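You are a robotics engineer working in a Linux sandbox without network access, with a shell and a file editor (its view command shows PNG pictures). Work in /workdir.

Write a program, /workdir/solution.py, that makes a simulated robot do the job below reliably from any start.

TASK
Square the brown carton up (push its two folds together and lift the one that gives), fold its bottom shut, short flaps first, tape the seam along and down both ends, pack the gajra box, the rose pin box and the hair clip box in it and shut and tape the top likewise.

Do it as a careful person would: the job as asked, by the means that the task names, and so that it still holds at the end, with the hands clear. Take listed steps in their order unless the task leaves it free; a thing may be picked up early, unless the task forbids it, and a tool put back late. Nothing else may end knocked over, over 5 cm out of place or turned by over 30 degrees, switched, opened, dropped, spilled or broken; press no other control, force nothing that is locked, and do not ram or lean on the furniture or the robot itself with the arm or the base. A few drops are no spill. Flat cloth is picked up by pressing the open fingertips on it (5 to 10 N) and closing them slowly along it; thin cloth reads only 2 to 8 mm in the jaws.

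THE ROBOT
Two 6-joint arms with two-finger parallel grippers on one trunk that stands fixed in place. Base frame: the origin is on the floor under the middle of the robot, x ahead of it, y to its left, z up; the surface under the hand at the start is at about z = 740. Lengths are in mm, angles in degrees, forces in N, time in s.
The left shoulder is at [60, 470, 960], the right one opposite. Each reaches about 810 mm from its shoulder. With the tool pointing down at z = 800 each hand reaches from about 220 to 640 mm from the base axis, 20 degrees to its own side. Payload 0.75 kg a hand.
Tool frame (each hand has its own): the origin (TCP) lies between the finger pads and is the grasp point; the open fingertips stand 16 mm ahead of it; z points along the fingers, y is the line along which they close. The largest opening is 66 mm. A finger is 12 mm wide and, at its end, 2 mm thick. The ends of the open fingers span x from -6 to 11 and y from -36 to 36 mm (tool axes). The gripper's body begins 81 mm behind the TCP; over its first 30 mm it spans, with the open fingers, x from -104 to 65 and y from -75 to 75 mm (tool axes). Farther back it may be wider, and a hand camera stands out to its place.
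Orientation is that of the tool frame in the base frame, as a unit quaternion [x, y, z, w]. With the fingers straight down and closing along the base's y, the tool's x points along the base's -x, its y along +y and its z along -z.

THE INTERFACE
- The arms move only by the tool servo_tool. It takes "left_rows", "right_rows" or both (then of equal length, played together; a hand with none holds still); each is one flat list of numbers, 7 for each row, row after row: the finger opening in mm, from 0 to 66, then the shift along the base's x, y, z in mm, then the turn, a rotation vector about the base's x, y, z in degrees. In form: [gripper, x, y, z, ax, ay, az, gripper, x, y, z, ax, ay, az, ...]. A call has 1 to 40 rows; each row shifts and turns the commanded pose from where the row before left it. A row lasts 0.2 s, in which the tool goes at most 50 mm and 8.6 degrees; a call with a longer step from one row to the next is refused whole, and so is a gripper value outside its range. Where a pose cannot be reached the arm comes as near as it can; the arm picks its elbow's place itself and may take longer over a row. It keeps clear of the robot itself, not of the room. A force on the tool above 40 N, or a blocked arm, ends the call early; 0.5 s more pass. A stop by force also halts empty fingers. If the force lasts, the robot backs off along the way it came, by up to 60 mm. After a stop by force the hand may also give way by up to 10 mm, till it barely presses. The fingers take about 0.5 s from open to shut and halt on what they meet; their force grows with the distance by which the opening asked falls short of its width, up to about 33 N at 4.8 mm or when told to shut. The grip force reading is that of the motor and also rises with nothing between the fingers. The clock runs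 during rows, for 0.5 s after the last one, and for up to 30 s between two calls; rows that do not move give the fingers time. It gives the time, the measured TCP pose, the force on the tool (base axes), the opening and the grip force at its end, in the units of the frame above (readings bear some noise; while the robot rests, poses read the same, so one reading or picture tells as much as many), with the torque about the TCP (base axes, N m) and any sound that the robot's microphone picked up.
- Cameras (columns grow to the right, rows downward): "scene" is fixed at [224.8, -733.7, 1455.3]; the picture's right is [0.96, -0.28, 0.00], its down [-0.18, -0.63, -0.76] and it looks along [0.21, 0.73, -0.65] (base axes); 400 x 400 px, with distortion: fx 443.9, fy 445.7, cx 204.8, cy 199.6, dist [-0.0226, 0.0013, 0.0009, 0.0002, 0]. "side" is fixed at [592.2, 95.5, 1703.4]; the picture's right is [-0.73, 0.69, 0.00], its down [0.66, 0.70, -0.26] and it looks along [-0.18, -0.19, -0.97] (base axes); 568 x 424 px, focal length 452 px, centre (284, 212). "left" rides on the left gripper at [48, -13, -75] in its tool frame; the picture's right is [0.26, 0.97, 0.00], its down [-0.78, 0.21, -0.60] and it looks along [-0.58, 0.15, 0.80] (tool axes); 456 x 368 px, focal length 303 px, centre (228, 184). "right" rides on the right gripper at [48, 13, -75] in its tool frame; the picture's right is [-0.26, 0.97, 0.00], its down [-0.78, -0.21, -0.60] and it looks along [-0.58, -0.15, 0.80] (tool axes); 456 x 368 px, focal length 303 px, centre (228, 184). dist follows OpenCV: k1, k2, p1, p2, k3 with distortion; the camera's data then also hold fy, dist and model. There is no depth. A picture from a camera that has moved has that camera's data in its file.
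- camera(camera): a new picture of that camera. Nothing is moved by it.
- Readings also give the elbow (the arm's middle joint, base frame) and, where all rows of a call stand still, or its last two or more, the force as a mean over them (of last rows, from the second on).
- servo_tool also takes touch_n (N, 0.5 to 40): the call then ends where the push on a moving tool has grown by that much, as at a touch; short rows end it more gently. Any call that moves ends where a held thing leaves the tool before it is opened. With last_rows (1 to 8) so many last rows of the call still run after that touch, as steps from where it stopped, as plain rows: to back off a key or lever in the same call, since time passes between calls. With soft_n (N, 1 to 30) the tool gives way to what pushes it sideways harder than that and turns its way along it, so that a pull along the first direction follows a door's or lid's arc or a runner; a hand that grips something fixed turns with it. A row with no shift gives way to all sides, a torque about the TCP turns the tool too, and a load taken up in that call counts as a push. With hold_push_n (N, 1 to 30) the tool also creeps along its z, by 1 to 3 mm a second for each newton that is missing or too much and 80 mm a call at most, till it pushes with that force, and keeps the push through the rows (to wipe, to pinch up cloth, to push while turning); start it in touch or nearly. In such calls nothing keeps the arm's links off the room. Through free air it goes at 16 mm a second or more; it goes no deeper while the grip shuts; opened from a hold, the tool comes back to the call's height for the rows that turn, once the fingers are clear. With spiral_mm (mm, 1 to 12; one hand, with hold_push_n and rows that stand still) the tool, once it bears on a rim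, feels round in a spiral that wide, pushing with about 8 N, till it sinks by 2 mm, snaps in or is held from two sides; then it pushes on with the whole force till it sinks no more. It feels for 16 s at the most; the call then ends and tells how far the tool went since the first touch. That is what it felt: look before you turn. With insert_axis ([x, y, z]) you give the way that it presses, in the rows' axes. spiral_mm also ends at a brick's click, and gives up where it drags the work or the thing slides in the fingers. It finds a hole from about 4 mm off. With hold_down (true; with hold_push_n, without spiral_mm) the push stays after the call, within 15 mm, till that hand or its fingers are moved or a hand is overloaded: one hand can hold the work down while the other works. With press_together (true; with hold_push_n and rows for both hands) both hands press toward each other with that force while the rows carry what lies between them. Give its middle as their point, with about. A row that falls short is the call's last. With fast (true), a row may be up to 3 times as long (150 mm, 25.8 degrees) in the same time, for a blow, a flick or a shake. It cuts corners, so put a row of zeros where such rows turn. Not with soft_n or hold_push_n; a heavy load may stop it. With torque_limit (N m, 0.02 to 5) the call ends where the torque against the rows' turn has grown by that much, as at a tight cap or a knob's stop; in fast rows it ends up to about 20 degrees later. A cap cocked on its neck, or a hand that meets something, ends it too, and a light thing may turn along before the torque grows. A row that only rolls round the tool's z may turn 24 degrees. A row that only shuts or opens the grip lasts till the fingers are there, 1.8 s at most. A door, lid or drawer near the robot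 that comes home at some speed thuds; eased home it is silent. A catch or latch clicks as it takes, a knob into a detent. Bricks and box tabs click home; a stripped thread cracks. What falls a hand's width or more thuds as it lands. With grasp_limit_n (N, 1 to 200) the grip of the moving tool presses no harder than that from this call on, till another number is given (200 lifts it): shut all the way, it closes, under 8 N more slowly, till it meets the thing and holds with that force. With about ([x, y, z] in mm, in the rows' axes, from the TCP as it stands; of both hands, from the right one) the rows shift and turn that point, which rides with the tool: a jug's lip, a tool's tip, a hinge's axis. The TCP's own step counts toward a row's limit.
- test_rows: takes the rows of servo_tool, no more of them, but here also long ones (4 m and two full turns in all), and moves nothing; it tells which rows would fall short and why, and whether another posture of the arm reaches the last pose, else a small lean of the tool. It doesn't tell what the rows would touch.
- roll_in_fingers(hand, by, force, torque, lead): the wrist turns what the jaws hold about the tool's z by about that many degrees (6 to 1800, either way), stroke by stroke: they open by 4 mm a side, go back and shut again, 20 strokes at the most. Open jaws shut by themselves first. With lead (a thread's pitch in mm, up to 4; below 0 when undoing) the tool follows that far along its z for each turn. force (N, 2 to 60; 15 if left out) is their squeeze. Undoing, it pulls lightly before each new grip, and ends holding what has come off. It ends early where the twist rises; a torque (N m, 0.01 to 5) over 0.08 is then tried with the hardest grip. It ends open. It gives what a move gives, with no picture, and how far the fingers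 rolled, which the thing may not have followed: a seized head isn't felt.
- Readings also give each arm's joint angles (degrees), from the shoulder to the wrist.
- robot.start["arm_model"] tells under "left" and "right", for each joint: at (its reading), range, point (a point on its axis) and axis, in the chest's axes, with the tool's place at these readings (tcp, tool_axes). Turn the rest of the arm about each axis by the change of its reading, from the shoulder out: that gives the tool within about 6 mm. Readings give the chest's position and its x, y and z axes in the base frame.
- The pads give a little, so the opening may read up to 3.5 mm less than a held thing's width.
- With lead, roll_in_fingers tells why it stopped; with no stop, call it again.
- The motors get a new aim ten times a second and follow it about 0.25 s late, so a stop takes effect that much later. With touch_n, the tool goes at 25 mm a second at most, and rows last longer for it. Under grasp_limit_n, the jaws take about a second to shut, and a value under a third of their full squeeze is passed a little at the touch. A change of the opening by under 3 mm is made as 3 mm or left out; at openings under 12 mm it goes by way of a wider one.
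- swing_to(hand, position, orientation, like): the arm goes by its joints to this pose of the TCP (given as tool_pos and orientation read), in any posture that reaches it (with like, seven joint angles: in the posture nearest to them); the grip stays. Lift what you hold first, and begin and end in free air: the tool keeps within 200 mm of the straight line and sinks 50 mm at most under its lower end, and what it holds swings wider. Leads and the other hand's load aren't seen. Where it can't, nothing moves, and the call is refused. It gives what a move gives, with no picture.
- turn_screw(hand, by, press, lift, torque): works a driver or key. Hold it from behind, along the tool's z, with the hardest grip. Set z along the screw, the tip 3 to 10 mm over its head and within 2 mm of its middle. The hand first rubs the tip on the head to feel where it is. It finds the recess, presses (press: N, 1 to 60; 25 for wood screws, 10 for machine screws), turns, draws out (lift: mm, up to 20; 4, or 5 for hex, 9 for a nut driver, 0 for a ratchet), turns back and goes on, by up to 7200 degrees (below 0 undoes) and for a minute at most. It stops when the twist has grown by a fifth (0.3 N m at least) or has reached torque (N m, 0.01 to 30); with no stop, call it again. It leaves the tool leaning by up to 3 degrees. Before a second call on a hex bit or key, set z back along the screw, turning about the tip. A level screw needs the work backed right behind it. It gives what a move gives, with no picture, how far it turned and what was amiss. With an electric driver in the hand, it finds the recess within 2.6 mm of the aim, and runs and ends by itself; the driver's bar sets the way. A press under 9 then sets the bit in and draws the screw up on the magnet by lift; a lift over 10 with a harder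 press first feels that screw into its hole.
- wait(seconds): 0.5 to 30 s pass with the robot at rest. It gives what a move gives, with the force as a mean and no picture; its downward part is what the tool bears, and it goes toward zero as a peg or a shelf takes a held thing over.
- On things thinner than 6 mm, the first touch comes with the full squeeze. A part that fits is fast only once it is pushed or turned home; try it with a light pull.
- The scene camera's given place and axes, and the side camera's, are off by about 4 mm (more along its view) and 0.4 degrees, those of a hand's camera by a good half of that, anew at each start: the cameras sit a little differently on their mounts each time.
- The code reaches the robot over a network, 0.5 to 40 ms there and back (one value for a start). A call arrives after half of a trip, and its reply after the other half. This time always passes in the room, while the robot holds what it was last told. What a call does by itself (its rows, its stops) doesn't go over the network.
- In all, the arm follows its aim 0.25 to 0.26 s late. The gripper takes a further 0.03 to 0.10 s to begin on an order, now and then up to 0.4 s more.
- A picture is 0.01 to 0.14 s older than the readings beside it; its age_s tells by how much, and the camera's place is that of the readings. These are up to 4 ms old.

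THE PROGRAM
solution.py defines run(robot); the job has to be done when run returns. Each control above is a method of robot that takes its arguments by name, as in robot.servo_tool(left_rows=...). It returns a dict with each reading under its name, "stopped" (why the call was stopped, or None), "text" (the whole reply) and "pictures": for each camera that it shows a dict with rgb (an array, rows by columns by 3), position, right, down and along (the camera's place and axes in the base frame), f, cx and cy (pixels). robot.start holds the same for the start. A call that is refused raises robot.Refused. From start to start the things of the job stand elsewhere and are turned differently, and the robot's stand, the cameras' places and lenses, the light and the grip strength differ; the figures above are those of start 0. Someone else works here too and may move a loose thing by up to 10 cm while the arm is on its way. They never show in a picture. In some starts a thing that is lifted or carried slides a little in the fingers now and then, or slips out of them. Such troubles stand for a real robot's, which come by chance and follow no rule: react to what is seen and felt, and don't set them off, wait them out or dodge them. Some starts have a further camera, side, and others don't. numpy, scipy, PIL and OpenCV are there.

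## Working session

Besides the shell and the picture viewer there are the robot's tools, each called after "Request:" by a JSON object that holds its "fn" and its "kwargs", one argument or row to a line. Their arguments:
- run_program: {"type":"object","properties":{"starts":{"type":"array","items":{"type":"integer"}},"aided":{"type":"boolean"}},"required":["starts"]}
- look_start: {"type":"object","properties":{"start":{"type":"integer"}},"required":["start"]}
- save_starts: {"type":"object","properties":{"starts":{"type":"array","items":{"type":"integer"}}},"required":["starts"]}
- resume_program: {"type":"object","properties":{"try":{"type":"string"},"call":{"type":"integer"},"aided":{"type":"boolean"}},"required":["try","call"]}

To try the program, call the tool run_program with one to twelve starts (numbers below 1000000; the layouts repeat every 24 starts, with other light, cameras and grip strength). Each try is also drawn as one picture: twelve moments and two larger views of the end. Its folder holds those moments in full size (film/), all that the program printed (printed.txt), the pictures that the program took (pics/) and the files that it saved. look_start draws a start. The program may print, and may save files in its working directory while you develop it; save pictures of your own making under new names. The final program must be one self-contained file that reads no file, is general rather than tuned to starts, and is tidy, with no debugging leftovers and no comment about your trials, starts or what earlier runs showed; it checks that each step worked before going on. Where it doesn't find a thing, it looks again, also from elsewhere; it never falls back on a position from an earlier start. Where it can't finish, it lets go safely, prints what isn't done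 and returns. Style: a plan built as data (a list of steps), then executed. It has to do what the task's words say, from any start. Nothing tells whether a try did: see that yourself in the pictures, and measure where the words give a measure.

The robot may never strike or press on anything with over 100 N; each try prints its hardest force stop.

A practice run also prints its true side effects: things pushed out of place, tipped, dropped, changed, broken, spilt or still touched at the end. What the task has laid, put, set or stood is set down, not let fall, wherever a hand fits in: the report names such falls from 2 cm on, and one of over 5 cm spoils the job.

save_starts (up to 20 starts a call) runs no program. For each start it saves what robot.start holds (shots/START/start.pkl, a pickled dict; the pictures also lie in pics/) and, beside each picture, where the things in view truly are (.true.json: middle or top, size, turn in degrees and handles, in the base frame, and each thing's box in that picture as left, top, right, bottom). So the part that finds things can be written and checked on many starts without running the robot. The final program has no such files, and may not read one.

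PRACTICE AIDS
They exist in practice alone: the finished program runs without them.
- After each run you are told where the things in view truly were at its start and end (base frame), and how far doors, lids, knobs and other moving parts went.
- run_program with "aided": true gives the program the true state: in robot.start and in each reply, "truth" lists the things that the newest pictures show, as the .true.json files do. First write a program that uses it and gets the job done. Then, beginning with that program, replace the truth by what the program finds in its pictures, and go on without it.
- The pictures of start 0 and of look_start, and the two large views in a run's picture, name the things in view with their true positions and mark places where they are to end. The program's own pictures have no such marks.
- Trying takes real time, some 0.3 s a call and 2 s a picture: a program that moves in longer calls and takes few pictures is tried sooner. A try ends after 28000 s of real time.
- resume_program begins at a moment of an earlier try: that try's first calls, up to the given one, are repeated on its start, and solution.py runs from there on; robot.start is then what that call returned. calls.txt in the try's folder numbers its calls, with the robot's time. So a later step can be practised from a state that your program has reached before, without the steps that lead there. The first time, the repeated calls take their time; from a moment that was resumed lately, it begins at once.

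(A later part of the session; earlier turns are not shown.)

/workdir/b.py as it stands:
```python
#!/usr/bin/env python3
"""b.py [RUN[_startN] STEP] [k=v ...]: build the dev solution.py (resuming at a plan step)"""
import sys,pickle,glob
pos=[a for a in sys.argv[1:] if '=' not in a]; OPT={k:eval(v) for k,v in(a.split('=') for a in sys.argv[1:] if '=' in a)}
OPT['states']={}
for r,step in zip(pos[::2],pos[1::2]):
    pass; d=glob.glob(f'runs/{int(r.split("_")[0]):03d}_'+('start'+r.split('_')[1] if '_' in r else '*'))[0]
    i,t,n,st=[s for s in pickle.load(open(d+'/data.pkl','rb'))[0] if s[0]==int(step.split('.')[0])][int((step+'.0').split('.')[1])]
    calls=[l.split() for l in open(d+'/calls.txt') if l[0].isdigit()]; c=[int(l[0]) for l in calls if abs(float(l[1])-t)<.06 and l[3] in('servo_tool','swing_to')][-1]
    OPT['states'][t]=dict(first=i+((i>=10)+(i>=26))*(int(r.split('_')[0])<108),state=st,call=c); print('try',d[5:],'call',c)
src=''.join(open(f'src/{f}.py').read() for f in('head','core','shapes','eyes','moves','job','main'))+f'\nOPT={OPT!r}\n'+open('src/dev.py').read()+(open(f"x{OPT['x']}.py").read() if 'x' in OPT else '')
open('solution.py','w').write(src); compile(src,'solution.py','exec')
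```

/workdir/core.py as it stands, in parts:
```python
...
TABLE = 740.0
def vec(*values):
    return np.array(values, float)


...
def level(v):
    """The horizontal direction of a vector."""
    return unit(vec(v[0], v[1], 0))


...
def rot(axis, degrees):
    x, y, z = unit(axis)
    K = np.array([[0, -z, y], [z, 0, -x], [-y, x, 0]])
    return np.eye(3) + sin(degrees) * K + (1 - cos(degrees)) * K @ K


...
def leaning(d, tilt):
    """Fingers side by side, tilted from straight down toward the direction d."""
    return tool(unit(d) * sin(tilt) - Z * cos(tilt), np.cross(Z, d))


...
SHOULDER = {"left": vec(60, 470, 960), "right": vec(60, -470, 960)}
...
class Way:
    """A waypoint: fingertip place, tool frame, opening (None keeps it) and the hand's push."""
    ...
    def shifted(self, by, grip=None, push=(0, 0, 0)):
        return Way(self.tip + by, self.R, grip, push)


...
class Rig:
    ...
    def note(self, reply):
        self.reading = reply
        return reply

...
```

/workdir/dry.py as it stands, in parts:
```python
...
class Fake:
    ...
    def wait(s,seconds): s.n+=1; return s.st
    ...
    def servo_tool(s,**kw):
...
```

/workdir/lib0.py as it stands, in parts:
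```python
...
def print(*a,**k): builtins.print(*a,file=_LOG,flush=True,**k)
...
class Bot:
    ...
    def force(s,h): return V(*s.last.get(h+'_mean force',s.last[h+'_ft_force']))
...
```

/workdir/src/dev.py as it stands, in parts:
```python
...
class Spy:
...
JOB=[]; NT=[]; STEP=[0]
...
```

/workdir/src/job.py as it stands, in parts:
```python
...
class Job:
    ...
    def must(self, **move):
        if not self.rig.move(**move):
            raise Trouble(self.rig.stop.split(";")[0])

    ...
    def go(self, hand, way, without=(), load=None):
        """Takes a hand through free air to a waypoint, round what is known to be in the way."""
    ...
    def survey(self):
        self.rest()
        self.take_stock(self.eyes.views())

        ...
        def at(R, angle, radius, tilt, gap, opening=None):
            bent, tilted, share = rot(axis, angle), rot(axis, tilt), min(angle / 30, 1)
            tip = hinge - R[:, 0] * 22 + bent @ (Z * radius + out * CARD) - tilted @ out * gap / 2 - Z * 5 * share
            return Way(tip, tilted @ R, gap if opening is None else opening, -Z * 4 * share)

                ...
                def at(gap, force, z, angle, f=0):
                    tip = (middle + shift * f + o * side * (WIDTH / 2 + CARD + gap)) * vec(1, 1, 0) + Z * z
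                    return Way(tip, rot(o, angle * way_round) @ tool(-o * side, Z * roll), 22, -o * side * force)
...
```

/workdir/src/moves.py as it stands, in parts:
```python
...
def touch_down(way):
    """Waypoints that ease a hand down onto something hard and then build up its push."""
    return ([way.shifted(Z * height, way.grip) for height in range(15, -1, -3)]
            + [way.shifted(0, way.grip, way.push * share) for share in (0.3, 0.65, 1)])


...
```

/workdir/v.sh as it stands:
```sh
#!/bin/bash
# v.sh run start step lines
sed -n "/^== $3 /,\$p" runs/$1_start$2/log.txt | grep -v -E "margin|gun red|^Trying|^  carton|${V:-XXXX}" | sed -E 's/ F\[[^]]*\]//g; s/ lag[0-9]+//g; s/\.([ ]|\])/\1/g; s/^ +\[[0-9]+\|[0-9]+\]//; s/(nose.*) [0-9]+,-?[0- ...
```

```bash
cd /workdir; for s in 40; do echo "--- $s"; ./v.sh 117 $s 11 62; done; echo --- 36;  ./v.sh 117 36 11 50
```

```text
--- 40
== 11 shut_long_flaps  [424|158] T 392,-150,148 sh87 f75,-0,74,0
== 12 tack_seam  [512|195] L[275 -3 908] e[-3 -1 3] g65 T 352,-26,161 sh88
  nose 38,44 sw23 [-64 -110 -42] lean8 sw-11 tw-20 in[-296 49 -60]
  nose None [-73 -119 -62] lean10 sw-13 tw-18 in[-312 46 -55]
  nose None [-72 -121 -60] lean9 sw-14 tw-18 in[-312 44 -54]
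   STOPPED stopped in row 2 (right hand): the force on the tool passed its limit at 41 N (the readings are from after the
!! TROUBLE ['tack_seam:1849', 'aim_gun:1757', 'must:1024']
 L[279 1 911] e[1 3 5] g66 R[402 -13 1129] e[0 0 0] g24 T 358,-16,164 sh87 f90,85,90,87 roller[-74 -128 -61] lean12 sw-14 tw-21 in[-312 52 -49]
== 10 fetch_gun  [593|234] T 340,-22,162 sh87 f89,53,89,53 roller[-351 -249 -22] lean112 sw32 tw35 in[-338 -291 -141]
== 11 shut_long_flaps  [624|247] T 340,-22,162 sh87 f89,53,89,53
== 12 tack_seam  [658|260] L[260 1 908] e[-5 -1 3] g65 T 340,-23,162 sh87
  nose 16,-4 sw5 [-70 -17 40] lean15 sw-3 tw1 in[-195 30 -28]
  nose None [-72 -0 31] lean16 sw2 tw-0 in[-194 30 -27]
  nose None [-72 -0 30] lean15 sw2 tw-0 in[-195 30 -27]
  nose None [-74 -1 30] lean16 sw2 tw1 in[-194 30 -27]
!! TROUBLE ['tack_seam:1849', 'aim_gun:1765']
 L[260 1 908] e[-5 -1 3] g66 R[394 -19 1131] e[3 -2 -1] g22 T 340,-23,162 sh87 roller[-74 -1 30] lean16 sw2 tw1 in[-194 30 -27]
   STOPPED stopped in row 5 (right hand): the held thing left the tool
The right hand did not get clear: stopped in row 5 (right hand): the held thing left the tool.
== 10 fetch_gun  [735|299] T 330,-22,160 sh87 f89,53,89,53 roller[-133 -282 -171] lean-87 sw-55 tw55 in[247 327 -166]
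== 11 shut_long_flaps  [770|312] T 330,-20,160 sh87 f89,53,89,53
== 12 tack_seam  [806|325] L[252 3 908] e[-4 -1 3] g66 T 330,-21,160 sh87 f90,89,90,90
  nose 23,10 sw9 [-68 -23 55] lean16 sw-6 tw1 in[-182 30 -26]
  nose None [-67 1 32] lean16 sw1 tw-0 in[-181 30 -27]
  nose None [-70 -0 31] lean16 sw1 tw0 in[-182 30 -27]
  nose None [-68 -0 31] lean15 sw1 tw1 in[-182 29 -26]
!! TROUBLE ['tack_seam:1849', 'aim_gun:1765']
 L[252 4 908] e[-4 -1 3] g66 R[383 -15 1120] e[1 -1 0] g22 T 330,-21,160 sh87 f90,89,90,90 roller[-68 -0 31] lean15 sw1 tw1 in[-182 29 -26]
== 10 fetch_gun  [884|365] T 323,-19,160 sh87 f89,53,89,53
== 11 shut_long_flaps  [884|367] T 323,-19,160 sh87 f89,53,89,53
== 12 tack_seam  [919|380] L[246 6 908] e[-2 -1 3] g65 T 323,-20,161 sh87
  nose 23,2 sw10 [-69 -21 46] lean15 sw-4 tw1 in[-190 30 -30]
  nose -8,0 sw-5 [-70 9 30] lean15 sw6 tw-1 in[-190 30 -32]
  nose 1,-4 sw-2 [-71 2 26] lean15 sw3 tw1 in[-190 29 -32]
  roll_top -8 0 rips 5 g19
== 13 tape_seam  [992|417] L[339 34 911] e[-1 0 6] g50 R[514 -64 1151] e[0 0 4] g19 T 320,-18,160 sh87 roller[-151 -2 58] lean-5 sw3 tw-1 in[-190 31 -35]
  roll_top -42 0 rips 8 g19
   HEARD snap
   HEARD snap
  roll_wall -1 0 rips 2 g19
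   HEARD snap
  roll_wall 1 0 rips 2 g19
== 14 end_taping  [1060|454] L[339 34 911] e[-1 0 6] g50 R[305 -18 1153] e[0 0 -4] g19 T 320,-18,160 sh87 roller[-4 -16 51] lean15 sw6 tw3 in[-192 30 -32]
== 15 push_aside  [1095|468] T 320,-16,160 sh87
== 16 turn_over  [1121|475] T 298,-93,159 sh87
   SHORT right row 31 (row 31: the arm would meet the robot's body; short by 22.0 mm and 6.0 degrees)
!! TROUBLE ['turn_over:1920', 'go:1038', 'glide:1029', 'must:1024']
 L[330 -5 832] e[0 -1 3] g22 R[272 -182 850] e[0 0 0] g22 T 298,-96,159 sh87
   SHORT right row 1 (row 1: the arm would meet the robot's body; short by 16.0 mm and 1.0 degrees)
== 15 push_aside  [1155|488] T 298,-93,159 sh87
== 16 turn_over  [1155|490] T 298,-93,159 sh87
   SHORT right row 31 (row 31: the arm would meet the robot's body; short by 24.0 mm and 6.0 degrees)
!! TROUBLE ['turn_over:1920', 'go:1038', 'glide:1029', 'must:1024']
 L[330 -5 831] e[-1 -1 2] g22 R[269 -181 852] e[0 0 0] g21 T 298,-96,159 sh87
   SHORT right row 1 (row 1: the arm would meet the robot's body; short by 16.0 mm and 1.0 degrees)
== 15 push_aside  [1189|503] T 298,-93,159 sh87
== 16 turn_over  [1189|505] T 298,-93,159 sh87
   SHORT right row 31 (row 31: the arm would meet the robot's body; short by 23.0 mm and 6.0 degrees)
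!! TROUBLE ['turn_over:1920', 'go:1038', 'glide:1029', 'must:1024']
 L[331 -4 830] e[1 0 1] g22 R[272 -184 850] e[0 0 0] g22 T 298,-96,159 sh87
   SHORT right row 1 (row 1: the arm would meet the robot's body; short by 17.0 mm and 1.0 degrees)
== 15 push_aside  [1223|518] T 298,-93,159 sh87
--- 36
== 11 shut_long_flaps  [389|143] T 375,-158,153 sh87 f79,1,80,-0
== 12 tack_seam  [476|180] L[288 0 909] e[-1 -1 3] g65 T 368,-18,162 sh89
  moved? Gun share 0.49 area 4605 d 4
!! TROUBLE ['tack_seam:1845', 'take_gun:1723', 'lift_gun:1700', 'confirm:1149']
 L[288 0 909] e[-1 -1 3] g65 R[422 -457 812] e[0 0 -1] g54 T 368,-18,162 sh89
== 10 fetch_gun  [506|197] T 360,-16,163 sh89 f88,53,88,53
== 11 shut_long_flaps  [506|199] T 360,-16,163 sh89 f88,53,88,53
== 12 tack_seam  [539|212] L[280 2 909] e[-4 -1 4] g66 T 359,-18,163 sh89 f90,90,91,90
  nose -41,9 sw-13 [-65 42 52] lean15 sw13 tw-3 in[-181 33 -19]
  nose 3,-6 sw2 [-65 -2 24] lean14 sw0 tw-1 in[-179 33 -19]
  roll_top -8 0 rips 5 g22
== 13 tape_seam  [609|245] L[370 32 911] e[-2 -1 6] g50 R[546 -59 1142] e[0 -4 7] g22 T 358,-16,162 sh89 roller[-144 -4 62] lean-5 sw-0 tw-1 in[-178 33 -18]
   HEARD snap rip
  roll_top -42 0 rips 7 g22
   SHORT right row 6 (row 6: the arm can't take that pose from this posture; short by 4.0 mm and 2.0 degrees)
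   STOPPED stopped in row 3 (left hand): the force on the tool passed its limit at 49 N (the readings are from after the 
!! TROUBLE ['g:2131', 'roll_wall:1805', 'roll:1770', 'must:1024']
 L[372 32 912] e[0 -1 7] g50 R[274 2 1134] e[0 0 0] g22 T 358,-16,162 sh89 roller[60 -9 47] lean19 sw6 tw-1 in[-180 34 -20]
   SHORT right row 3 (row 3: the arm can't take that pose from this posture; short by 7.0 mm and 1.0 degrees)
   STOPPED stopped in row 3 (left hand): the force on the tool passed its limit at 52 N (the readings are from after the 
   HEARD snap
== 10 fetch_gun  [674|280] T 358,-15,162 sh89
== 11 shut_long_flaps  [674|282] T 358,-15,162 sh89
== 12 tack_seam  [708|295] L[276 0 909] e[-6 -3 3] g65 T 359,-10,162 sh89
  moved? Gun share 0.44 area 5332 d 8
!! TROUBLE ['tack_seam:1845', 'take_gun:1723', 'lift_gun:1700', 'confirm:1149']
 L[276 0 909] e[-6 -3 3] g65 R[422 -456 810] e[-1 -1 -3] g55 T 359,-10,162 sh89
== 10 fetch_gun  [741|312] T 360,-10,162 sh89
== 11 shut_long_flaps  [741|314] T 360,-10,162 sh89
== 12 tack_seam  [774|327] L[276 6 909] e[-8 -1 4] g65 T 361,-8,162 sh89
  nose 2,8 sw2 [-64 -3 51] lean15 sw0 tw-1 in[-179 33 -20]
  nose None [-64 -1 29] lean15 sw1 tw-4 in[-180 33 -19]
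  nose None [-64 -1 29] lean15 sw1 tw-4 in[-180 33 -19]
  nose None [-64 -1 29] lean15 sw1 tw-4 in[-180 33 -19]
!! TROUBLE ['tack_seam:1849', 'aim_gun:1765']
 L[276 6 909] e[-8 -2 4] g65 R[413 -8 1117] e[-1 0 0] g22 T 361,-8,162 sh89 roller[-64 -1 29] lean15 sw1 tw-4 in[-180 33 -19]
   STOPPED stopped in row 15 (right hand): the held thing left the tool
The right hand did not get clear: stopped in row 15 (right hand): the held thing left the tool.
== 10 fetch_gun  [856|365] T 365,-9,161 sh89
== 11 shut_long_flaps  [885|378] T 365,-9,161 sh89
== 12 tack_seam  [919|391] L[284 10 909] e[-6 0 3] g65 T 366,-4,161 sh89
  moved? Gun share 0.42 area 4820 d 4
!! TROUBLE ['tack_seam:1845', 'take_gun:1723', 'lift_gun:1700', 'confirm:1149']
 L[283 10 909] e[-6 0 3] g65 R[431 -374 812] e[1 -1 -1] g55 T 366,-4,161 sh89
!! GAVE UP shut and tape the bottom
real 1105s
```

```bash
cd /workdir; cat > x9.py <<'E'

def run(robot):
    spy=Spy(robot); job=Job(spy); JOB.append(job); rig=job.rig
    job.survey()
    c=job.carton; p=c.at(-120,0,TABLE+8)
    way=Way(p,leaning(level(p-SHOULDER['left']),30),0,-Z*12)
    job.go('left',way.shifted(Z*40,0)); job.must(left=touch_down(way),step=8,rest=2)
    def show(tag):
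        r=rig.note(spy.wait(seconds=1)); print(tag,'LF',rig.force('left'),'L',np.round(r['left_tool_pos'],1).tolist(),'R',np.round(r['right_tool_pos'],1).tolist())
    show('pressed')
    r=spy.servo_tool(right_rows=[66,0,0,45,0,0,0]*20); print(r['text'][:900]); show('after short, left no rows')
    r=spy.servo_tool(right_rows=[66,0,0,-40,0,0,0]*3); show('down')
    r=spy.servo_tool(right_rows=[66,0,0,45,0,0,0]*20,left_rows=[0,0,0,0,0,0,0]*20); print([(k,r[k]) for k in r if 'reach' in k]); show('after short, left zero rows')
    r=spy.servo_tool(right_rows=[66,0,0,-40,0,0,0]*3,left_rows=[0,0,0,30,0,0,0]*3); show('down, left up 90')
    r=spy.servo_tool(right_rows=[66,0,0,45,0,0,0]*20,left_rows=[0,0,5,0,0,0,0]*20); print([(k,r[k]) for k in r if 'reach' in k]); show('after short, left y+5 rows')
    r=spy.servo_tool(left_rows=[0,0,0,0,0,0,0]*2); show('left still')
E
./b.py x=9
```

```text
(no output)
```

Request:
{"fn": "run_program", "kwargs": {
  "starts": [0],
  "aided": true
}}

```text
start 0: the program crashed; ended at 21 s after 8 calls; force stops 0; side effects: none; picture: runs/118_start0/film.png
truly, at the start (base frame, mm): gajra box middle [310.0, 107.0, 758.0], turned 60.0 degrees; brown carton inside top [397.0, -149.0, 813.0], turned -125.0 degrees; rose pin box middle [439.0, 51.0, 755.0], turned -34.0 degrees; hair clip box middle [628.0, 142.0, 757.0], turned -115.0 degrees; brown carton left bottom flap middle [384.0, -103.0, 748.0], turned to 0.0 degrees (shut 90.0, open 0.0); brown carton front bottom flap middle [363.0, -125.0, 742.0], turned to 0.0 degrees (shut 90.0, open 0.0); brown carton back bottom flap middle [283.0, -240.0, 751.0], turned to 0.0 degrees (shut 90.0, open 0.0); brown carton left wall middle [447.0, -147.0, 748.0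], turned to 2.0 degrees (shut 90.0, open 0.0); brown carton right bottom flap middle [268.0, -266.0, 744.0], turned to -0.0 degrees (shut 90.0, open 0.0); brown carton back wall middle [349.0, -286.0, 751.0], turned to 178.0 degrees (shut 90.0, open 0.0); brown carton right wall middle [332.0, -311.0, 744.0], turned to 2.0 degrees (shut 90.0, open 0.0); brown carton left top flap middle [510.0, -192.0, 748.0], turned to 0.0 degrees (shut 90.0, open 0.0); brown carton front top flap middle [496.0, -219.0, 742.0], turned to 0.0 degrees (shut 90.0, open 0.0); brown carton back top flap middle [416.0, -333.0, 751.0], turned to 0.0 degrees (shut 90.0, open 0.0); brown carton right top flap middle [395.0, -356.0, 744.0], turned to -0.0 degrees (shut 90.0, open 0.0); red tape gun middle [416.0, -457.0, 769.0], turned 11.0 degrees
truly, at the end (base frame, mm): gajra box middle [310.0, 107.0, 758.0], turned 60.0 degrees; brown carton inside top [397.0, -149.0, 813.0], turned -125.0 degrees; rose pin box middle [439.0, 51.0, 755.0], turned -34.0 degrees; hair clip box middle [628.0, 142.0, 757.0], turned -115.0 degrees; brown carton left wall middle [447.0, -147.0, 748.0], turned to 2.0 degrees (shut 90.0, open 0.0); brown carton left bottom flap middle [384.0, -103.0, 748.0], turned to 0.0 degrees (shut 90.0, open 0.0); brown carton front bottom flap middle [363.0, -125.0, 742.0], turned to 0.0 degrees (shut 90.0, open 0.0); brown carton left top flap middle [510.0, -192.0, 748.0], turned to 0.0 degrees (shut 90.0, open 0.0); brown carton front top flap middle [496.0, -219.0, 742.0], turned to 0.0 degrees (shut 90.0, open 0.0); brown carton back wall middle [349.0, -286.0, 751.0], turned to 178.0 degrees (shut 90.0, open 0.0); brown carton back bottom flap middle [283.0, -240.0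, 751.0], turned to 0.0 degrees (shut 90.0, open 0.0); brown carton back top flap middle [416.0, -333.0, 751.0], turned to 0.0 degrees (shut 90.0, open 0.0); carton leaflet middle [695.0, -189.0, 873.0], turned -91.0 degrees; red tape gun middle [416.0, -457.0, 769.0], turned 11.0 degrees; silk kerchief middle [413.0, -691.0, 765.0], its own corners [[305.0, -710.0, 804.0], [325.0, -595.0, 740.0], [553.0, -729.0, 741.0], [463.0, -815.0, 776.0]], 27% lying open
truly, parts that move: brown carton left bottom flap turns from 90 (shut) to 0 (open) degrees: 0 at the start, 0 to 0 on the way, 0 at the end; brown carton front bottom flap turns from 90 (shut) to 0 (open) degrees: 0 at the start, 0 to 0 on the way, 0 at the end; brown carton back bottom flap turns from 90 (shut) to 0 (open) degrees: 0 at the start, 0 to 0 on the way, 0 at the end; brown carton left wall turns from 90 (shut) to 0 (open) degrees: 2 at the start, 2 to 2 on the way, 2 at the end; brown carton right bottom flap turns from 90 (shut) to 0 (open) degrees: -0 at the start, -0 to -0 on the way, -0 at the end; brown carton back wall turns from 90 (shut) to 0 (open) degrees: 178 at the start, 178 to 178 on the way, 178 at the end; brown carton right wall turns from 90 (shut) to 0 (open) degrees: 2 at the start, 2 to 2 on the way, 2 at the end; brown carton left top flap turns from 90 (shut) to 0 (open) degrees: 0 at the start, 0 to 0 on the way, 0 at the end
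Traceback (most recent call last):
  File "solution.py", line 2241, in run
    job.go('left',way.shifted(Z*40,0)); job.must(left=touch_down(way),step=8,rest=2)
                                        ~~~~~~~~^^^^^^^^^^^^^^^^^^^^^^^^^^^^^^^^^^^^
  File "solution.py", line 1027, in must
    raise Trouble(self.rig.stop.split(";")[0])
<run_path>.Trouble: row 1 (row 1: joint 2 at its end (1 is at the shoulder)
```

```bash
cd /workdir; sed -i "s/p=c.at(-120,0,TABLE+8)/p=vec(340,-10,TABLE)/; s/leaning(level(p-SHOULDER\['left'\]),30)/leaning(level(p-SHOULDER['left']),35)/" x9.py; ./b.py x=9
```

```text
(no output)
```

Request:
{"fn": "run_program", "kwargs": {
  "starts": [0],
  "aided": true
}}

```text
start 0: the program ran to its end; ended at 37 s after 19 calls; force stops 0; side effects: none; picture: runs/119_start0/film.png
truly, at the start (base frame, mm): gajra box middle [310.0, 107.0, 758.0], turned 60.0 degrees; brown carton inside top [397.0, -149.0, 813.0], turned -125.0 degrees; rose pin box middle [439.0, 51.0, 755.0], turned -34.0 degrees; hair clip box middle [628.0, 142.0, 757.0], turned -115.0 degrees; brown carton left bottom flap middle [384.0, -103.0, 748.0], turned to 0.0 degrees (shut 90.0, open 0.0); brown carton front bottom flap middle [363.0, -125.0, 742.0], turned to 0.0 degrees (shut 90.0, open 0.0); brown carton back bottom flap middle [283.0, -240.0, 751.0], turned to 0.0 degrees (shut 90.0, open 0.0); brown carton left wall middle [447.0, -147.0, 748.0], turned to 2.0 degrees (shut 90.0, open 0.0); brown carton right bottom flap middle [268.0, -266.0, 744.0], turned to -0.0 degrees (shut 90.0, open 0.0); brown carton back wall middle [349.0, -286.0, 751.0], turned to 178.0 degrees (shut 90.0, open 0.0); brown carton right wall middle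 [332.0, -311.0, 744.0], turned to 2.0 degrees (shut 90.0, open 0.0); brown carton left top flap middle [510.0, -192.0, 748.0], turned to 0.0 degrees (shut 90.0, open 0.0); brown carton front top flap middle [496.0, -219.0, 742.0], turned to 0.0 degrees (shut 90.0, open 0.0); brown carton back top flap middle [416.0, -333.0, 751.0], turned to 0.0 degrees (shut 90.0, open 0.0); brown carton right top flap middle [395.0, -356.0, 744.0], turned to -0.0 degrees (shut 90.0, open 0.0); red tape gun middle [416.0, -457.0, 769.0], turned 11.0 degrees
truly, at the end (base frame, mm): gajra box middle [310.0, 107.0, 758.0], turned 60.0 degrees; brown carton inside top [397.0, -149.0, 813.0], turned -125.0 degrees; rose pin box middle [439.0, 51.0, 755.0], turned -34.0 degrees; hair clip box middle [628.0, 142.0, 757.0], turned -115.0 degrees; brown carton left bottom flap middle [384.0, -103.0, 748.0], turned to 0.0 degrees (shut 90.0, open 0.0); brown carton front bottom flap middle [363.0, -125.0, 742.0], turned to 0.0 degrees (shut 90.0, open 0.0); brown carton left wall middle [447.0, -147.0, 748.0], turned to 2.0 degrees (shut 90.0, open 0.0); brown carton back bottom flap middle [283.0, -240.0, 751.0], turned to 0.0 degrees (shut 90.0, open 0.0); brown carton left top flap middle [510.0, -192.0, 748.0], turned to 0.0 degrees (shut 90.0, open 0.0); brown carton front top flap middle [496.0, -219.0, 742.0], turned to 0.0 degrees (shut 90.0, open 0.0); brown carton back wall middle [349.0, -286.0, 751.0], turned to 178.0 degrees (shut 90.0, open 0.0); brown carton back top flap middle [416.0, -333.0, 751.0], turned to 0.0 degrees (shut 90.0, open 0.0); brown carton right top flap middle [395.0, -356.0, 744.0], turned to -0.0 degrees (shut 90.0, open 0.0); carton leaflet middle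 [695.0, -189.0, 873.0], turned -91.0 degrees
truly, parts that move: brown carton left bottom flap turns from 90 (shut) to 0 (open) degrees: 0 at the start, 0 to 0 on the way, 0 at the end; brown carton front bottom flap turns from 90 (shut) to 0 (open) degrees: 0 at the start, 0 to 0 on the way, 0 at the end; brown carton back bottom flap turns from 90 (shut) to 0 (open) degrees: 0 at the start, 0 to 0 on the way, 0 at the end; brown carton left wall turns from 90 (shut) to 0 (open) degrees: 2 at the start, 2 to 2 on the way, 2 at the end; brown carton right bottom flap turns from 90 (shut) to 0 (open) degrees: -0 at the start, -0 to -0 on the way, -0 at the end; brown carton back wall turns from 90 (shut) to 0 (open) degrees: 178 at the start, 178 to 178 on the way, 178 at the end; brown carton right wall turns from 90 (shut) to 0 (open) degrees: 2 at the start, 2 to 2 on the way, 2 at the end; brown carton left top flap turns from 90 (shut) to 0 (open) degrees: 0 at the start, 0 to 0 on the way, 0 at the end
```

```bash
cd /workdir; cat runs/119_start0/log.txt
```

```text
  table 206,224 leaflet 599,-193 carton 388,-230,-126 sh2 T 389,-228,-125 sh2 [0. 0. 0. 0. 0. 0.] [0. 0. 0. 0. 0. 0.]
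   margin left [340. -10. 740.] [ 60.  35. 100.   0.   9.  -0.] -> [ 60.  41. 100.   0.   4.   0.] -8
pressed LF [ 1. -1.  8.] L [335.3, 0.6, 751.1] R [246.4, -625.4, 1060.4]
   SHORT right row 5 (row 5: joint 5 at its end (1 is at the shoulder); short by 44.0 mm and 0.0 degrees)
time_s: 22.8
left_tool_pos: [335.2, 0.6, 751.1]
left_orientation: [0.47, 0.83, -0.15, 0.258]
left_ft_force: [0.3, -1.3, 7.5]
left_moment: [-0.02, -0.02, -0.02]
left_grip_width: 0.0
left_finger_force: 25.4
left_joint angles: [59.6, 40.8, 0.0, 100.1, 1.0, 4.5, -0.4]
left_elbow: [182.1, 262.0, 1147.9]
right_tool_pos: [246.6, -624.9, 1241.1]
right_orientation: [0.339, 0.941, -0.002, 0.0]
right_ft_force: [-0.4, 1.2, -2.8]
right_moment: [-0.01, -0.02, -0.05]
right_grip_width: 65.9
right_finger_force: 0.1
right_joint angles: [-39.5, -11.5, 0.0, 65.8, -0.2, 125.6, 0.0]
right_elbow: [59.1, -468.9, 1266.0]
right hand out of reach, approached as far as the arm can: row 5 (row 5: joint 5 at its end (1 is at the shoulder); short by 44.0 mm and 0.0 degrees)
right joints allow a turn about the tool's z of: [170.0, -170.0]
chest position: [-0.1, -0.1, 960.1]
chest axes: [[1.0, 0.0, 0.0001], [0.0, 1.0, 0
after short, left no rows LF [ 0. -1.  9.] L [335.2, 0.6, 751.1] R [246.6, -624.9, 1241.2]
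down LF [ 1. -0.  9.] L [335.2, 0.5, 751.1] R [246.9, -625.9, 1122.2]
   SHORT right row 3 (row 3: joint 5 at its end (1 is at the shoulder); short by 15.0 mm and 0.0 degrees)
[('right hand out of reach, approached as far as the arm can', 'row 3 (row 3: joint 5 at its end (1 is at the shoulder); short by 15.0 mm and 0.0 degrees)')]
after short, left zero rows LF [ 0. -1.  9.] L [335.2, 0.6, 751.1] R [247.1, -625.3, 1242.3]
down, left up 90 LF [ 1. -2. -2.] L [328.4, 11.5, 814.5] R [247.7, -626.6, 1121.5]
   SHORT right row 3 (row 3: joint 5 at its end (1 is at the shoulder); short by 13.0 mm and 0.0 degrees)
[('right hand out of reach, approached as far as the arm can', 'row 3 (row 3: joint 5 at its end (1 is at the shoulder); short by 13.0 mm and 0.0 degrees)')]
after short, left y+5 rows LF [ 1. -3. -1.] L [326.1, 22.1, 817.5] R [246.9, -624.6, 1243.2]
left still LF [ 1. -3. -2.] L [326.1, 22.1, 817.5] R [246.9, -624.6, 1243.2]
```

```bash
cd /workdir; cat > x9.py <<'E'

def run(robot):
    spy=Spy(robot); job=Job(spy); JOB.append(job); rig=job.rig
    job.survey()
    p=vec(340,-10,TABLE)
    way=Way(p,leaning(level(p-SHOULDER['left']),15)@rot(Z,160),0,-Z*14)
    job.go('left',way.shifted(Z*40,0)); job.must(left=touch_down(way),step=8,rest=2)
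    def show(tag):
        r=rig.note(spy.wait(seconds=1)); print(tag,'LF',rig.force('left'),'L',np.round(r['left_tool_pos'],1).tolist(),r['left_joint angles'])
    show('pressed')
    r=spy.servo_tool(left_rows=[0,0,0,0,*(way.R[:,2]*4).tolist()]*10); show('after short')
    r=spy.servo_tool(left_rows=[0,0,0,0,*(-way.R[:,2]*4).tolist()]*3); show('back')
    r=spy.servo_tool(left_rows=[0,0,0,20,0,0,0]*3); show('up 60')
E
./b.py x=9
```

```text
(no output)
```

Request:
{"fn": "run_program", "kwargs": {
  "starts": [0],
  "aided": true
}}

```text
start 0: the program ran to its end; ended at 38 s after 14 calls; force stops 0; side effects: none; picture: runs/120_start0/film.png
truly, at the start (base frame, mm): gajra box middle [310.0, 107.0, 758.0], turned 60.0 degrees; brown carton inside top [397.0, -149.0, 813.0], turned -125.0 degrees; rose pin box middle [439.0, 51.0, 755.0], turned -34.0 degrees; hair clip box middle [628.0, 142.0, 757.0], turned -115.0 degrees; brown carton left bottom flap middle [384.0, -103.0, 748.0], turned to 0.0 degrees (shut 90.0, open 0.0); brown carton front bottom flap middle [363.0, -125.0, 742.0], turned to 0.0 degrees (shut 90.0, open 0.0); brown carton back bottom flap middle [283.0, -240.0, 751.0], turned to 0.0 degrees (shut 90.0, open 0.0); brown carton left wall middle [447.0, -147.0, 748.0], turned to 2.0 degrees (shut 90.0, open 0.0); brown carton right bottom flap middle [268.0, -266.0, 744.0], turned to -0.0 degrees (shut 90.0, open 0.0); brown carton back wall middle [349.0, -286.0, 751.0], turned to 178.0 degrees (shut 90.0, open 0.0); brown carton right wall middle [332.0, -311.0, 744.0], turned to 2.0 degrees (shut 90.0, open 0.0); brown carton left top flap middle [510.0, -192.0, 748.0], turned to 0.0 degrees (shut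 90.0, open 0.0); brown carton front top flap middle [496.0, -219.0, 742.0], turned to 0.0 degrees (shut 90.0, open 0.0); brown carton back top flap middle [416.0, -333.0, 751.0], turned to 0.0 degrees (shut 90.0, open 0.0); brown carton right top flap middle [395.0, -356.0, 744.0], turned to -0.0 degrees (shut 90.0, open 0.0); red tape gun middle [416.0, -457.0, 769.0], turned 11.0 degrees
truly, at the end (base frame, mm): gajra box middle [310.0, 107.0, 758.0], turned 60.0 degrees; brown carton inside top [397.0, -149.0, 813.0], turned -125.0 degrees; rose pin box middle [439.0, 51.0, 755.0], turned -34.0 degrees; hair clip box middle [628.0, 142.0, 757.0], turned -115.0 degrees; brown carton left bottom flap middle [384.0, -103.0, 748.0], turned to 0.0 degrees (shut 90.0, open 0.0); brown carton front bottom flap middle [363.0, -125.0, 742.0], turned to 0.0 degrees (shut 90.0, open 0.0); brown carton left wall middle [447.0, -147.0, 748.0], turned to 2.0 degrees (shut 90.0, open 0.0); brown carton back bottom flap middle [283.0, -240.0, 751.0], turned to 0.0 degrees (shut 90.0, open 0.0); brown carton left top flap middle [510.0, -192.0, 748.0], turned to 0.0 degrees (shut 90.0, open 0.0); brown carton front top flap middle [496.0, -219.0, 742.0], turned to 0.0 degrees (shut 90.0, open 0.0); brown carton back wall middle [349.0, -286.0, 751.0], turned to 178.0 degrees (shut 90.0, open 0.0); silk kerchief middle [413.0, -691.0, 765.0], its own corners [[305.0, -710.0, 804.0], [325.0, -595.0, 740.0], [553.0, -729.0, 741.0], [463.0, -815.0, 776.0]], 27% lying open; brown carton back top flap middle [416.0, -333.0, 751.0], turned to 0.0 degrees (shut 90.0, open 0.0); red tape gun middle [416.0, -457.0, 769.0], turned 11.0 degrees; carton leaflet middle [695.0, -189.0, 873.0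], turned -91.0 degrees
truly, parts that move: brown carton left bottom flap turns from 90 (shut) to 0 (open) degrees: 0 at the start, 0 to 0 on the way, 0 at the end; brown carton front bottom flap turns from 90 (shut) to 0 (open) degrees: 0 at the start, 0 to 0 on the way, 0 at the end; brown carton back bottom flap turns from 90 (shut) to 0 (open) degrees: 0 at the start, 0 to 0 on the way, 0 at the end; brown carton left wall turns from 90 (shut) to 0 (open) degrees: 2 at the start, 2 to 2 on the way, 2 at the end; brown carton right bottom flap turns from 90 (shut) to 0 (open) degrees: -0 at the start, -0 to -0 on the way, -0 at the end; brown carton back wall turns from 90 (shut) to 0 (open) degrees: 178 at the start, 178 to 178 on the way, 178 at the end; brown carton right wall turns from 90 (shut) to 0 (open) degrees: 2 at the start, 2 to 2 on the way, 2 at the end; brown carton left top flap turns from 90 (shut) to 0 (open) degrees: 0 at the start, 0 to 0 on the way, 0 at the end
```

```bash
cd /workdir; cat runs/120_start0/log.txt
```

```text
  table 206,224 leaflet 599,-193 carton 388,-230,-126 sh2 T 389,-228,-125 sh2 [0. 0. 0. 0. 0. 0.] [0. 0. 0. 0. 0. 0.]
pressed LF [ 2. -3. 15.] L [337.6, -5.7, 751.8] [59.7, 46.4, 0.0, 80.2, 0.1, 38.5, -160.6]
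after short LF [ 3. -3. 16.] L [336.7, -6.0, 752.1] [61.6, 46.2, 0.0, 80.8, -7.9, 37.8, -175.3]
back LF [ 5. -3. 13.] L [336.6, -5.5, 752.2] [61.4, 46.3, 0.0, 80.6, -7.1, 38.2, -165.0]
up 60 LF [ 1. -2. -2.] L [321.2, 9.5, 776.9] [62.0, 42.5, 0.0, 81.5, -5.7, 46.3, -165.2]
```

```bash
cd /workdir; sed -i "s/\]\*10); show('after short')/]*10); print([l for l in r['text'].split('\\\\n') if not l.startswith(('left_','right_','chest','truth'))]); print(list(r)); show('after short')/" x9.py; ./b.py x=9; tail -4 x9.py
```

```text
    show('pressed')
    r=spy.servo_tool(left_rows=[0,0,0,0,*(way.R[:,2]*4).tolist()]*10); print([l for l in r['text'].split('\n') if not l.startswith(('left_','right_','chest','truth'))]); print(list(r)); show('after short')
    r=spy.servo_tool(left_rows=[0,0,0,0,*(-way.R[:,2]*4).tolist()]*3); show('back')
    r=spy.servo_tool(left_rows=[0,0,0,20,0,0,0]*3); show('up 60')
```

Request:
{"fn": "run_program", "kwargs": {
  "starts": [0],
  "aided": true
}}

```text
start 0: the program ran to its end; ended at 38 s after 14 calls; force stops 0; side effects: none; picture: runs/121_start0/film.png
truly, at the start (base frame, mm): gajra box middle [310.0, 107.0, 758.0], turned 60.0 degrees; brown carton inside top [397.0, -149.0, 813.0], turned -125.0 degrees; rose pin box middle [439.0, 51.0, 755.0], turned -34.0 degrees; hair clip box middle [628.0, 142.0, 757.0], turned -115.0 degrees; brown carton left bottom flap middle [384.0, -103.0, 748.0], turned to 0.0 degrees (shut 90.0, open 0.0); brown carton front bottom flap middle [363.0, -125.0, 742.0], turned to 0.0 degrees (shut 90.0, open 0.0); brown carton back bottom flap middle [283.0, -240.0, 751.0], turned to 0.0 degrees (shut 90.0, open 0.0); brown carton left wall middle [447.0, -147.0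, 748.0], turned to 2.0 degrees (shut 90.0, open 0.0); brown carton right bottom flap middle [268.0, -266.0, 744.0], turned to -0.0 degrees (shut 90.0, open 0.0); brown carton back wall middle [349.0, -286.0, 751.0], turned to 178.0 degrees (shut 90.0, open 0.0); brown carton right wall middle [332.0, -311.0, 744.0], turned to 2.0 degrees (shut 90.0, open 0.0); brown carton left top flap middle [510.0, -192.0, 748.0], turned to 0.0 degrees (shut 90.0, open 0.0); brown carton front top flap middle [496.0, -219.0, 742.0], turned to 0.0 degrees (shut 90.0, open 0.0); brown carton back top flap middle [416.0, -333.0, 751.0], turned to 0.0 degrees (shut 90.0, open 0.0); brown carton right top flap middle [395.0, -356.0, 744.0], turned to -0.0 degrees (shut 90.0, open 0.0); red tape gun middle [416.0, -457.0, 769.0], turned 11.0 degrees
truly, at the end (base frame, mm): gajra box middle [310.0, 107.0, 758.0], turned 60.0 degrees; brown carton inside top [397.0, -149.0, 813.0], turned -125.0 degrees; rose pin box middle [439.0, 51.0, 755.0], turned -34.0 degrees; hair clip box middle [628.0, 142.0, 757.0], turned -115.0 degrees; brown carton left bottom flap middle [384.0, -103.0, 748.0], turned to 0.0 degrees (shut 90.0, open 0.0); brown carton front bottom flap middle [363.0, -125.0, 742.0], turned to 0.0 degrees (shut 90.0, open 0.0); brown carton left wall middle [447.0, -147.0, 748.0], turned to 2.0 degrees (shut 90.0, open 0.0); brown carton back bottom flap middle [283.0, -240.0, 751.0], turned to 0.0 degrees (shut 90.0, open 0.0); brown carton left top flap middle [510.0, -192.0, 748.0], turned to 0.0 degrees (shut 90.0, open 0.0); brown carton front top flap middle [496.0, -219.0, 742.0], turned to 0.0 degrees (shut 90.0, open 0.0); brown carton back wall middle [349.0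, -286.0, 751.0], turned to 178.0 degrees (shut 90.0, open 0.0); silk kerchief middle [413.0, -691.0, 765.0], its own corners [[305.0, -710.0, 804.0], [325.0, -595.0, 740.0], [553.0, -729.0, 741.0], [463.0, -815.0, 776.0]], 27% lying open; brown carton back top flap middle [416.0, -333.0, 751.0], turned to 0.0 degrees (shut 90.0, open 0.0); red tape gun middle [416.0, -457.0, 769.0], turned 11.0 degrees; carton leaflet middle [695.0, -189.0, 873.0], turned -91.0 degrees
truly, parts that move: brown carton left bottom flap turns from 90 (shut) to 0 (open) degrees: 0 at the start, 0 to 0 on the way, 0 at the end; brown carton front bottom flap turns from 90 (shut) to 0 (open) degrees: 0 at the start, 0 to 0 on the way, 0 at the end; brown carton back bottom flap turns from 90 (shut) to 0 (open) degrees: 0 at the start, 0 to 0 on the way, 0 at the end; brown carton left wall turns from 90 (shut) to 0 (open) degrees: 2 at the start, 2 to 2 on the way, 2 at the end; brown carton right bottom flap turns from 90 (shut) to 0 (open) degrees: -0 at the start, -0 to -0 on the way, -0 at the end; brown carton back wall turns from 90 (shut) to 0 (open) degrees: 178 at the start, 178 to 178 on the way, 178 at the end; brown carton right wall turns from 90 (shut) to 0 (open) degrees: 2 at the start, 2 to 2 on the way, 2 at the end; brown carton left top flap turns from 90 (shut) to 0 (open) degrees: 0 at the start, 0 to 0 on the way, 0 at the end
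```

```bash
cd /workdir; cut -c1-1200 runs/121_start0/log.txt
```

```text
  table 206,224 leaflet 599,-193 carton 388,-230,-126 sh2 T 389,-228,-125 sh2 [0. 0. 0. 0. 0. 0.] [0. 0. 0. 0. 0. 0.]
pressed LF [ 1.  0. 16.] L [337.2, -3.8, 752.0] [59.7, 46.4, 0.0, 80.0, -0.1, 39.3, -160.4]
['time_s: 31.2', "left joints allow a turn about the tool's z of: [0.0, -350.0]"]
['stopped', 'text', 'time_s', 'left_tool_pos', 'left_orientation', 'left_ft_force', 'left_moment', 'left_grip_width', 'left_finger_force', 'left_joint angles', 'left_elbow', 'right_tool_pos', 'right_orientation', 'right_ft_force', 'right_moment', 'right_grip_width', 'right_finger_force', 'right_joint angles', 'right_elbow', "left joints allow a turn about the tool's z of", 'chest position', 'chest axes', 'truth', 'pictures']
after short LF [ 2. -0. 17.] L [336.4, -4.3, 752.2] [61.6, 46.1, 0.0, 81.0, -8.2, 38.0, -175.3]
back LF [ 4. -1. 14.] L [336.7, -3.9, 752.3] [61.4, 46.2, 0.0, 80.6, -7.4, 38.7, -164.7]
up 60 LF [ 1. -2. -2.] L [321.2, 10.0, 776.8] [62.2, 42.5, 0.0, 81.6, -6.4, 46.3, -165.1]
```

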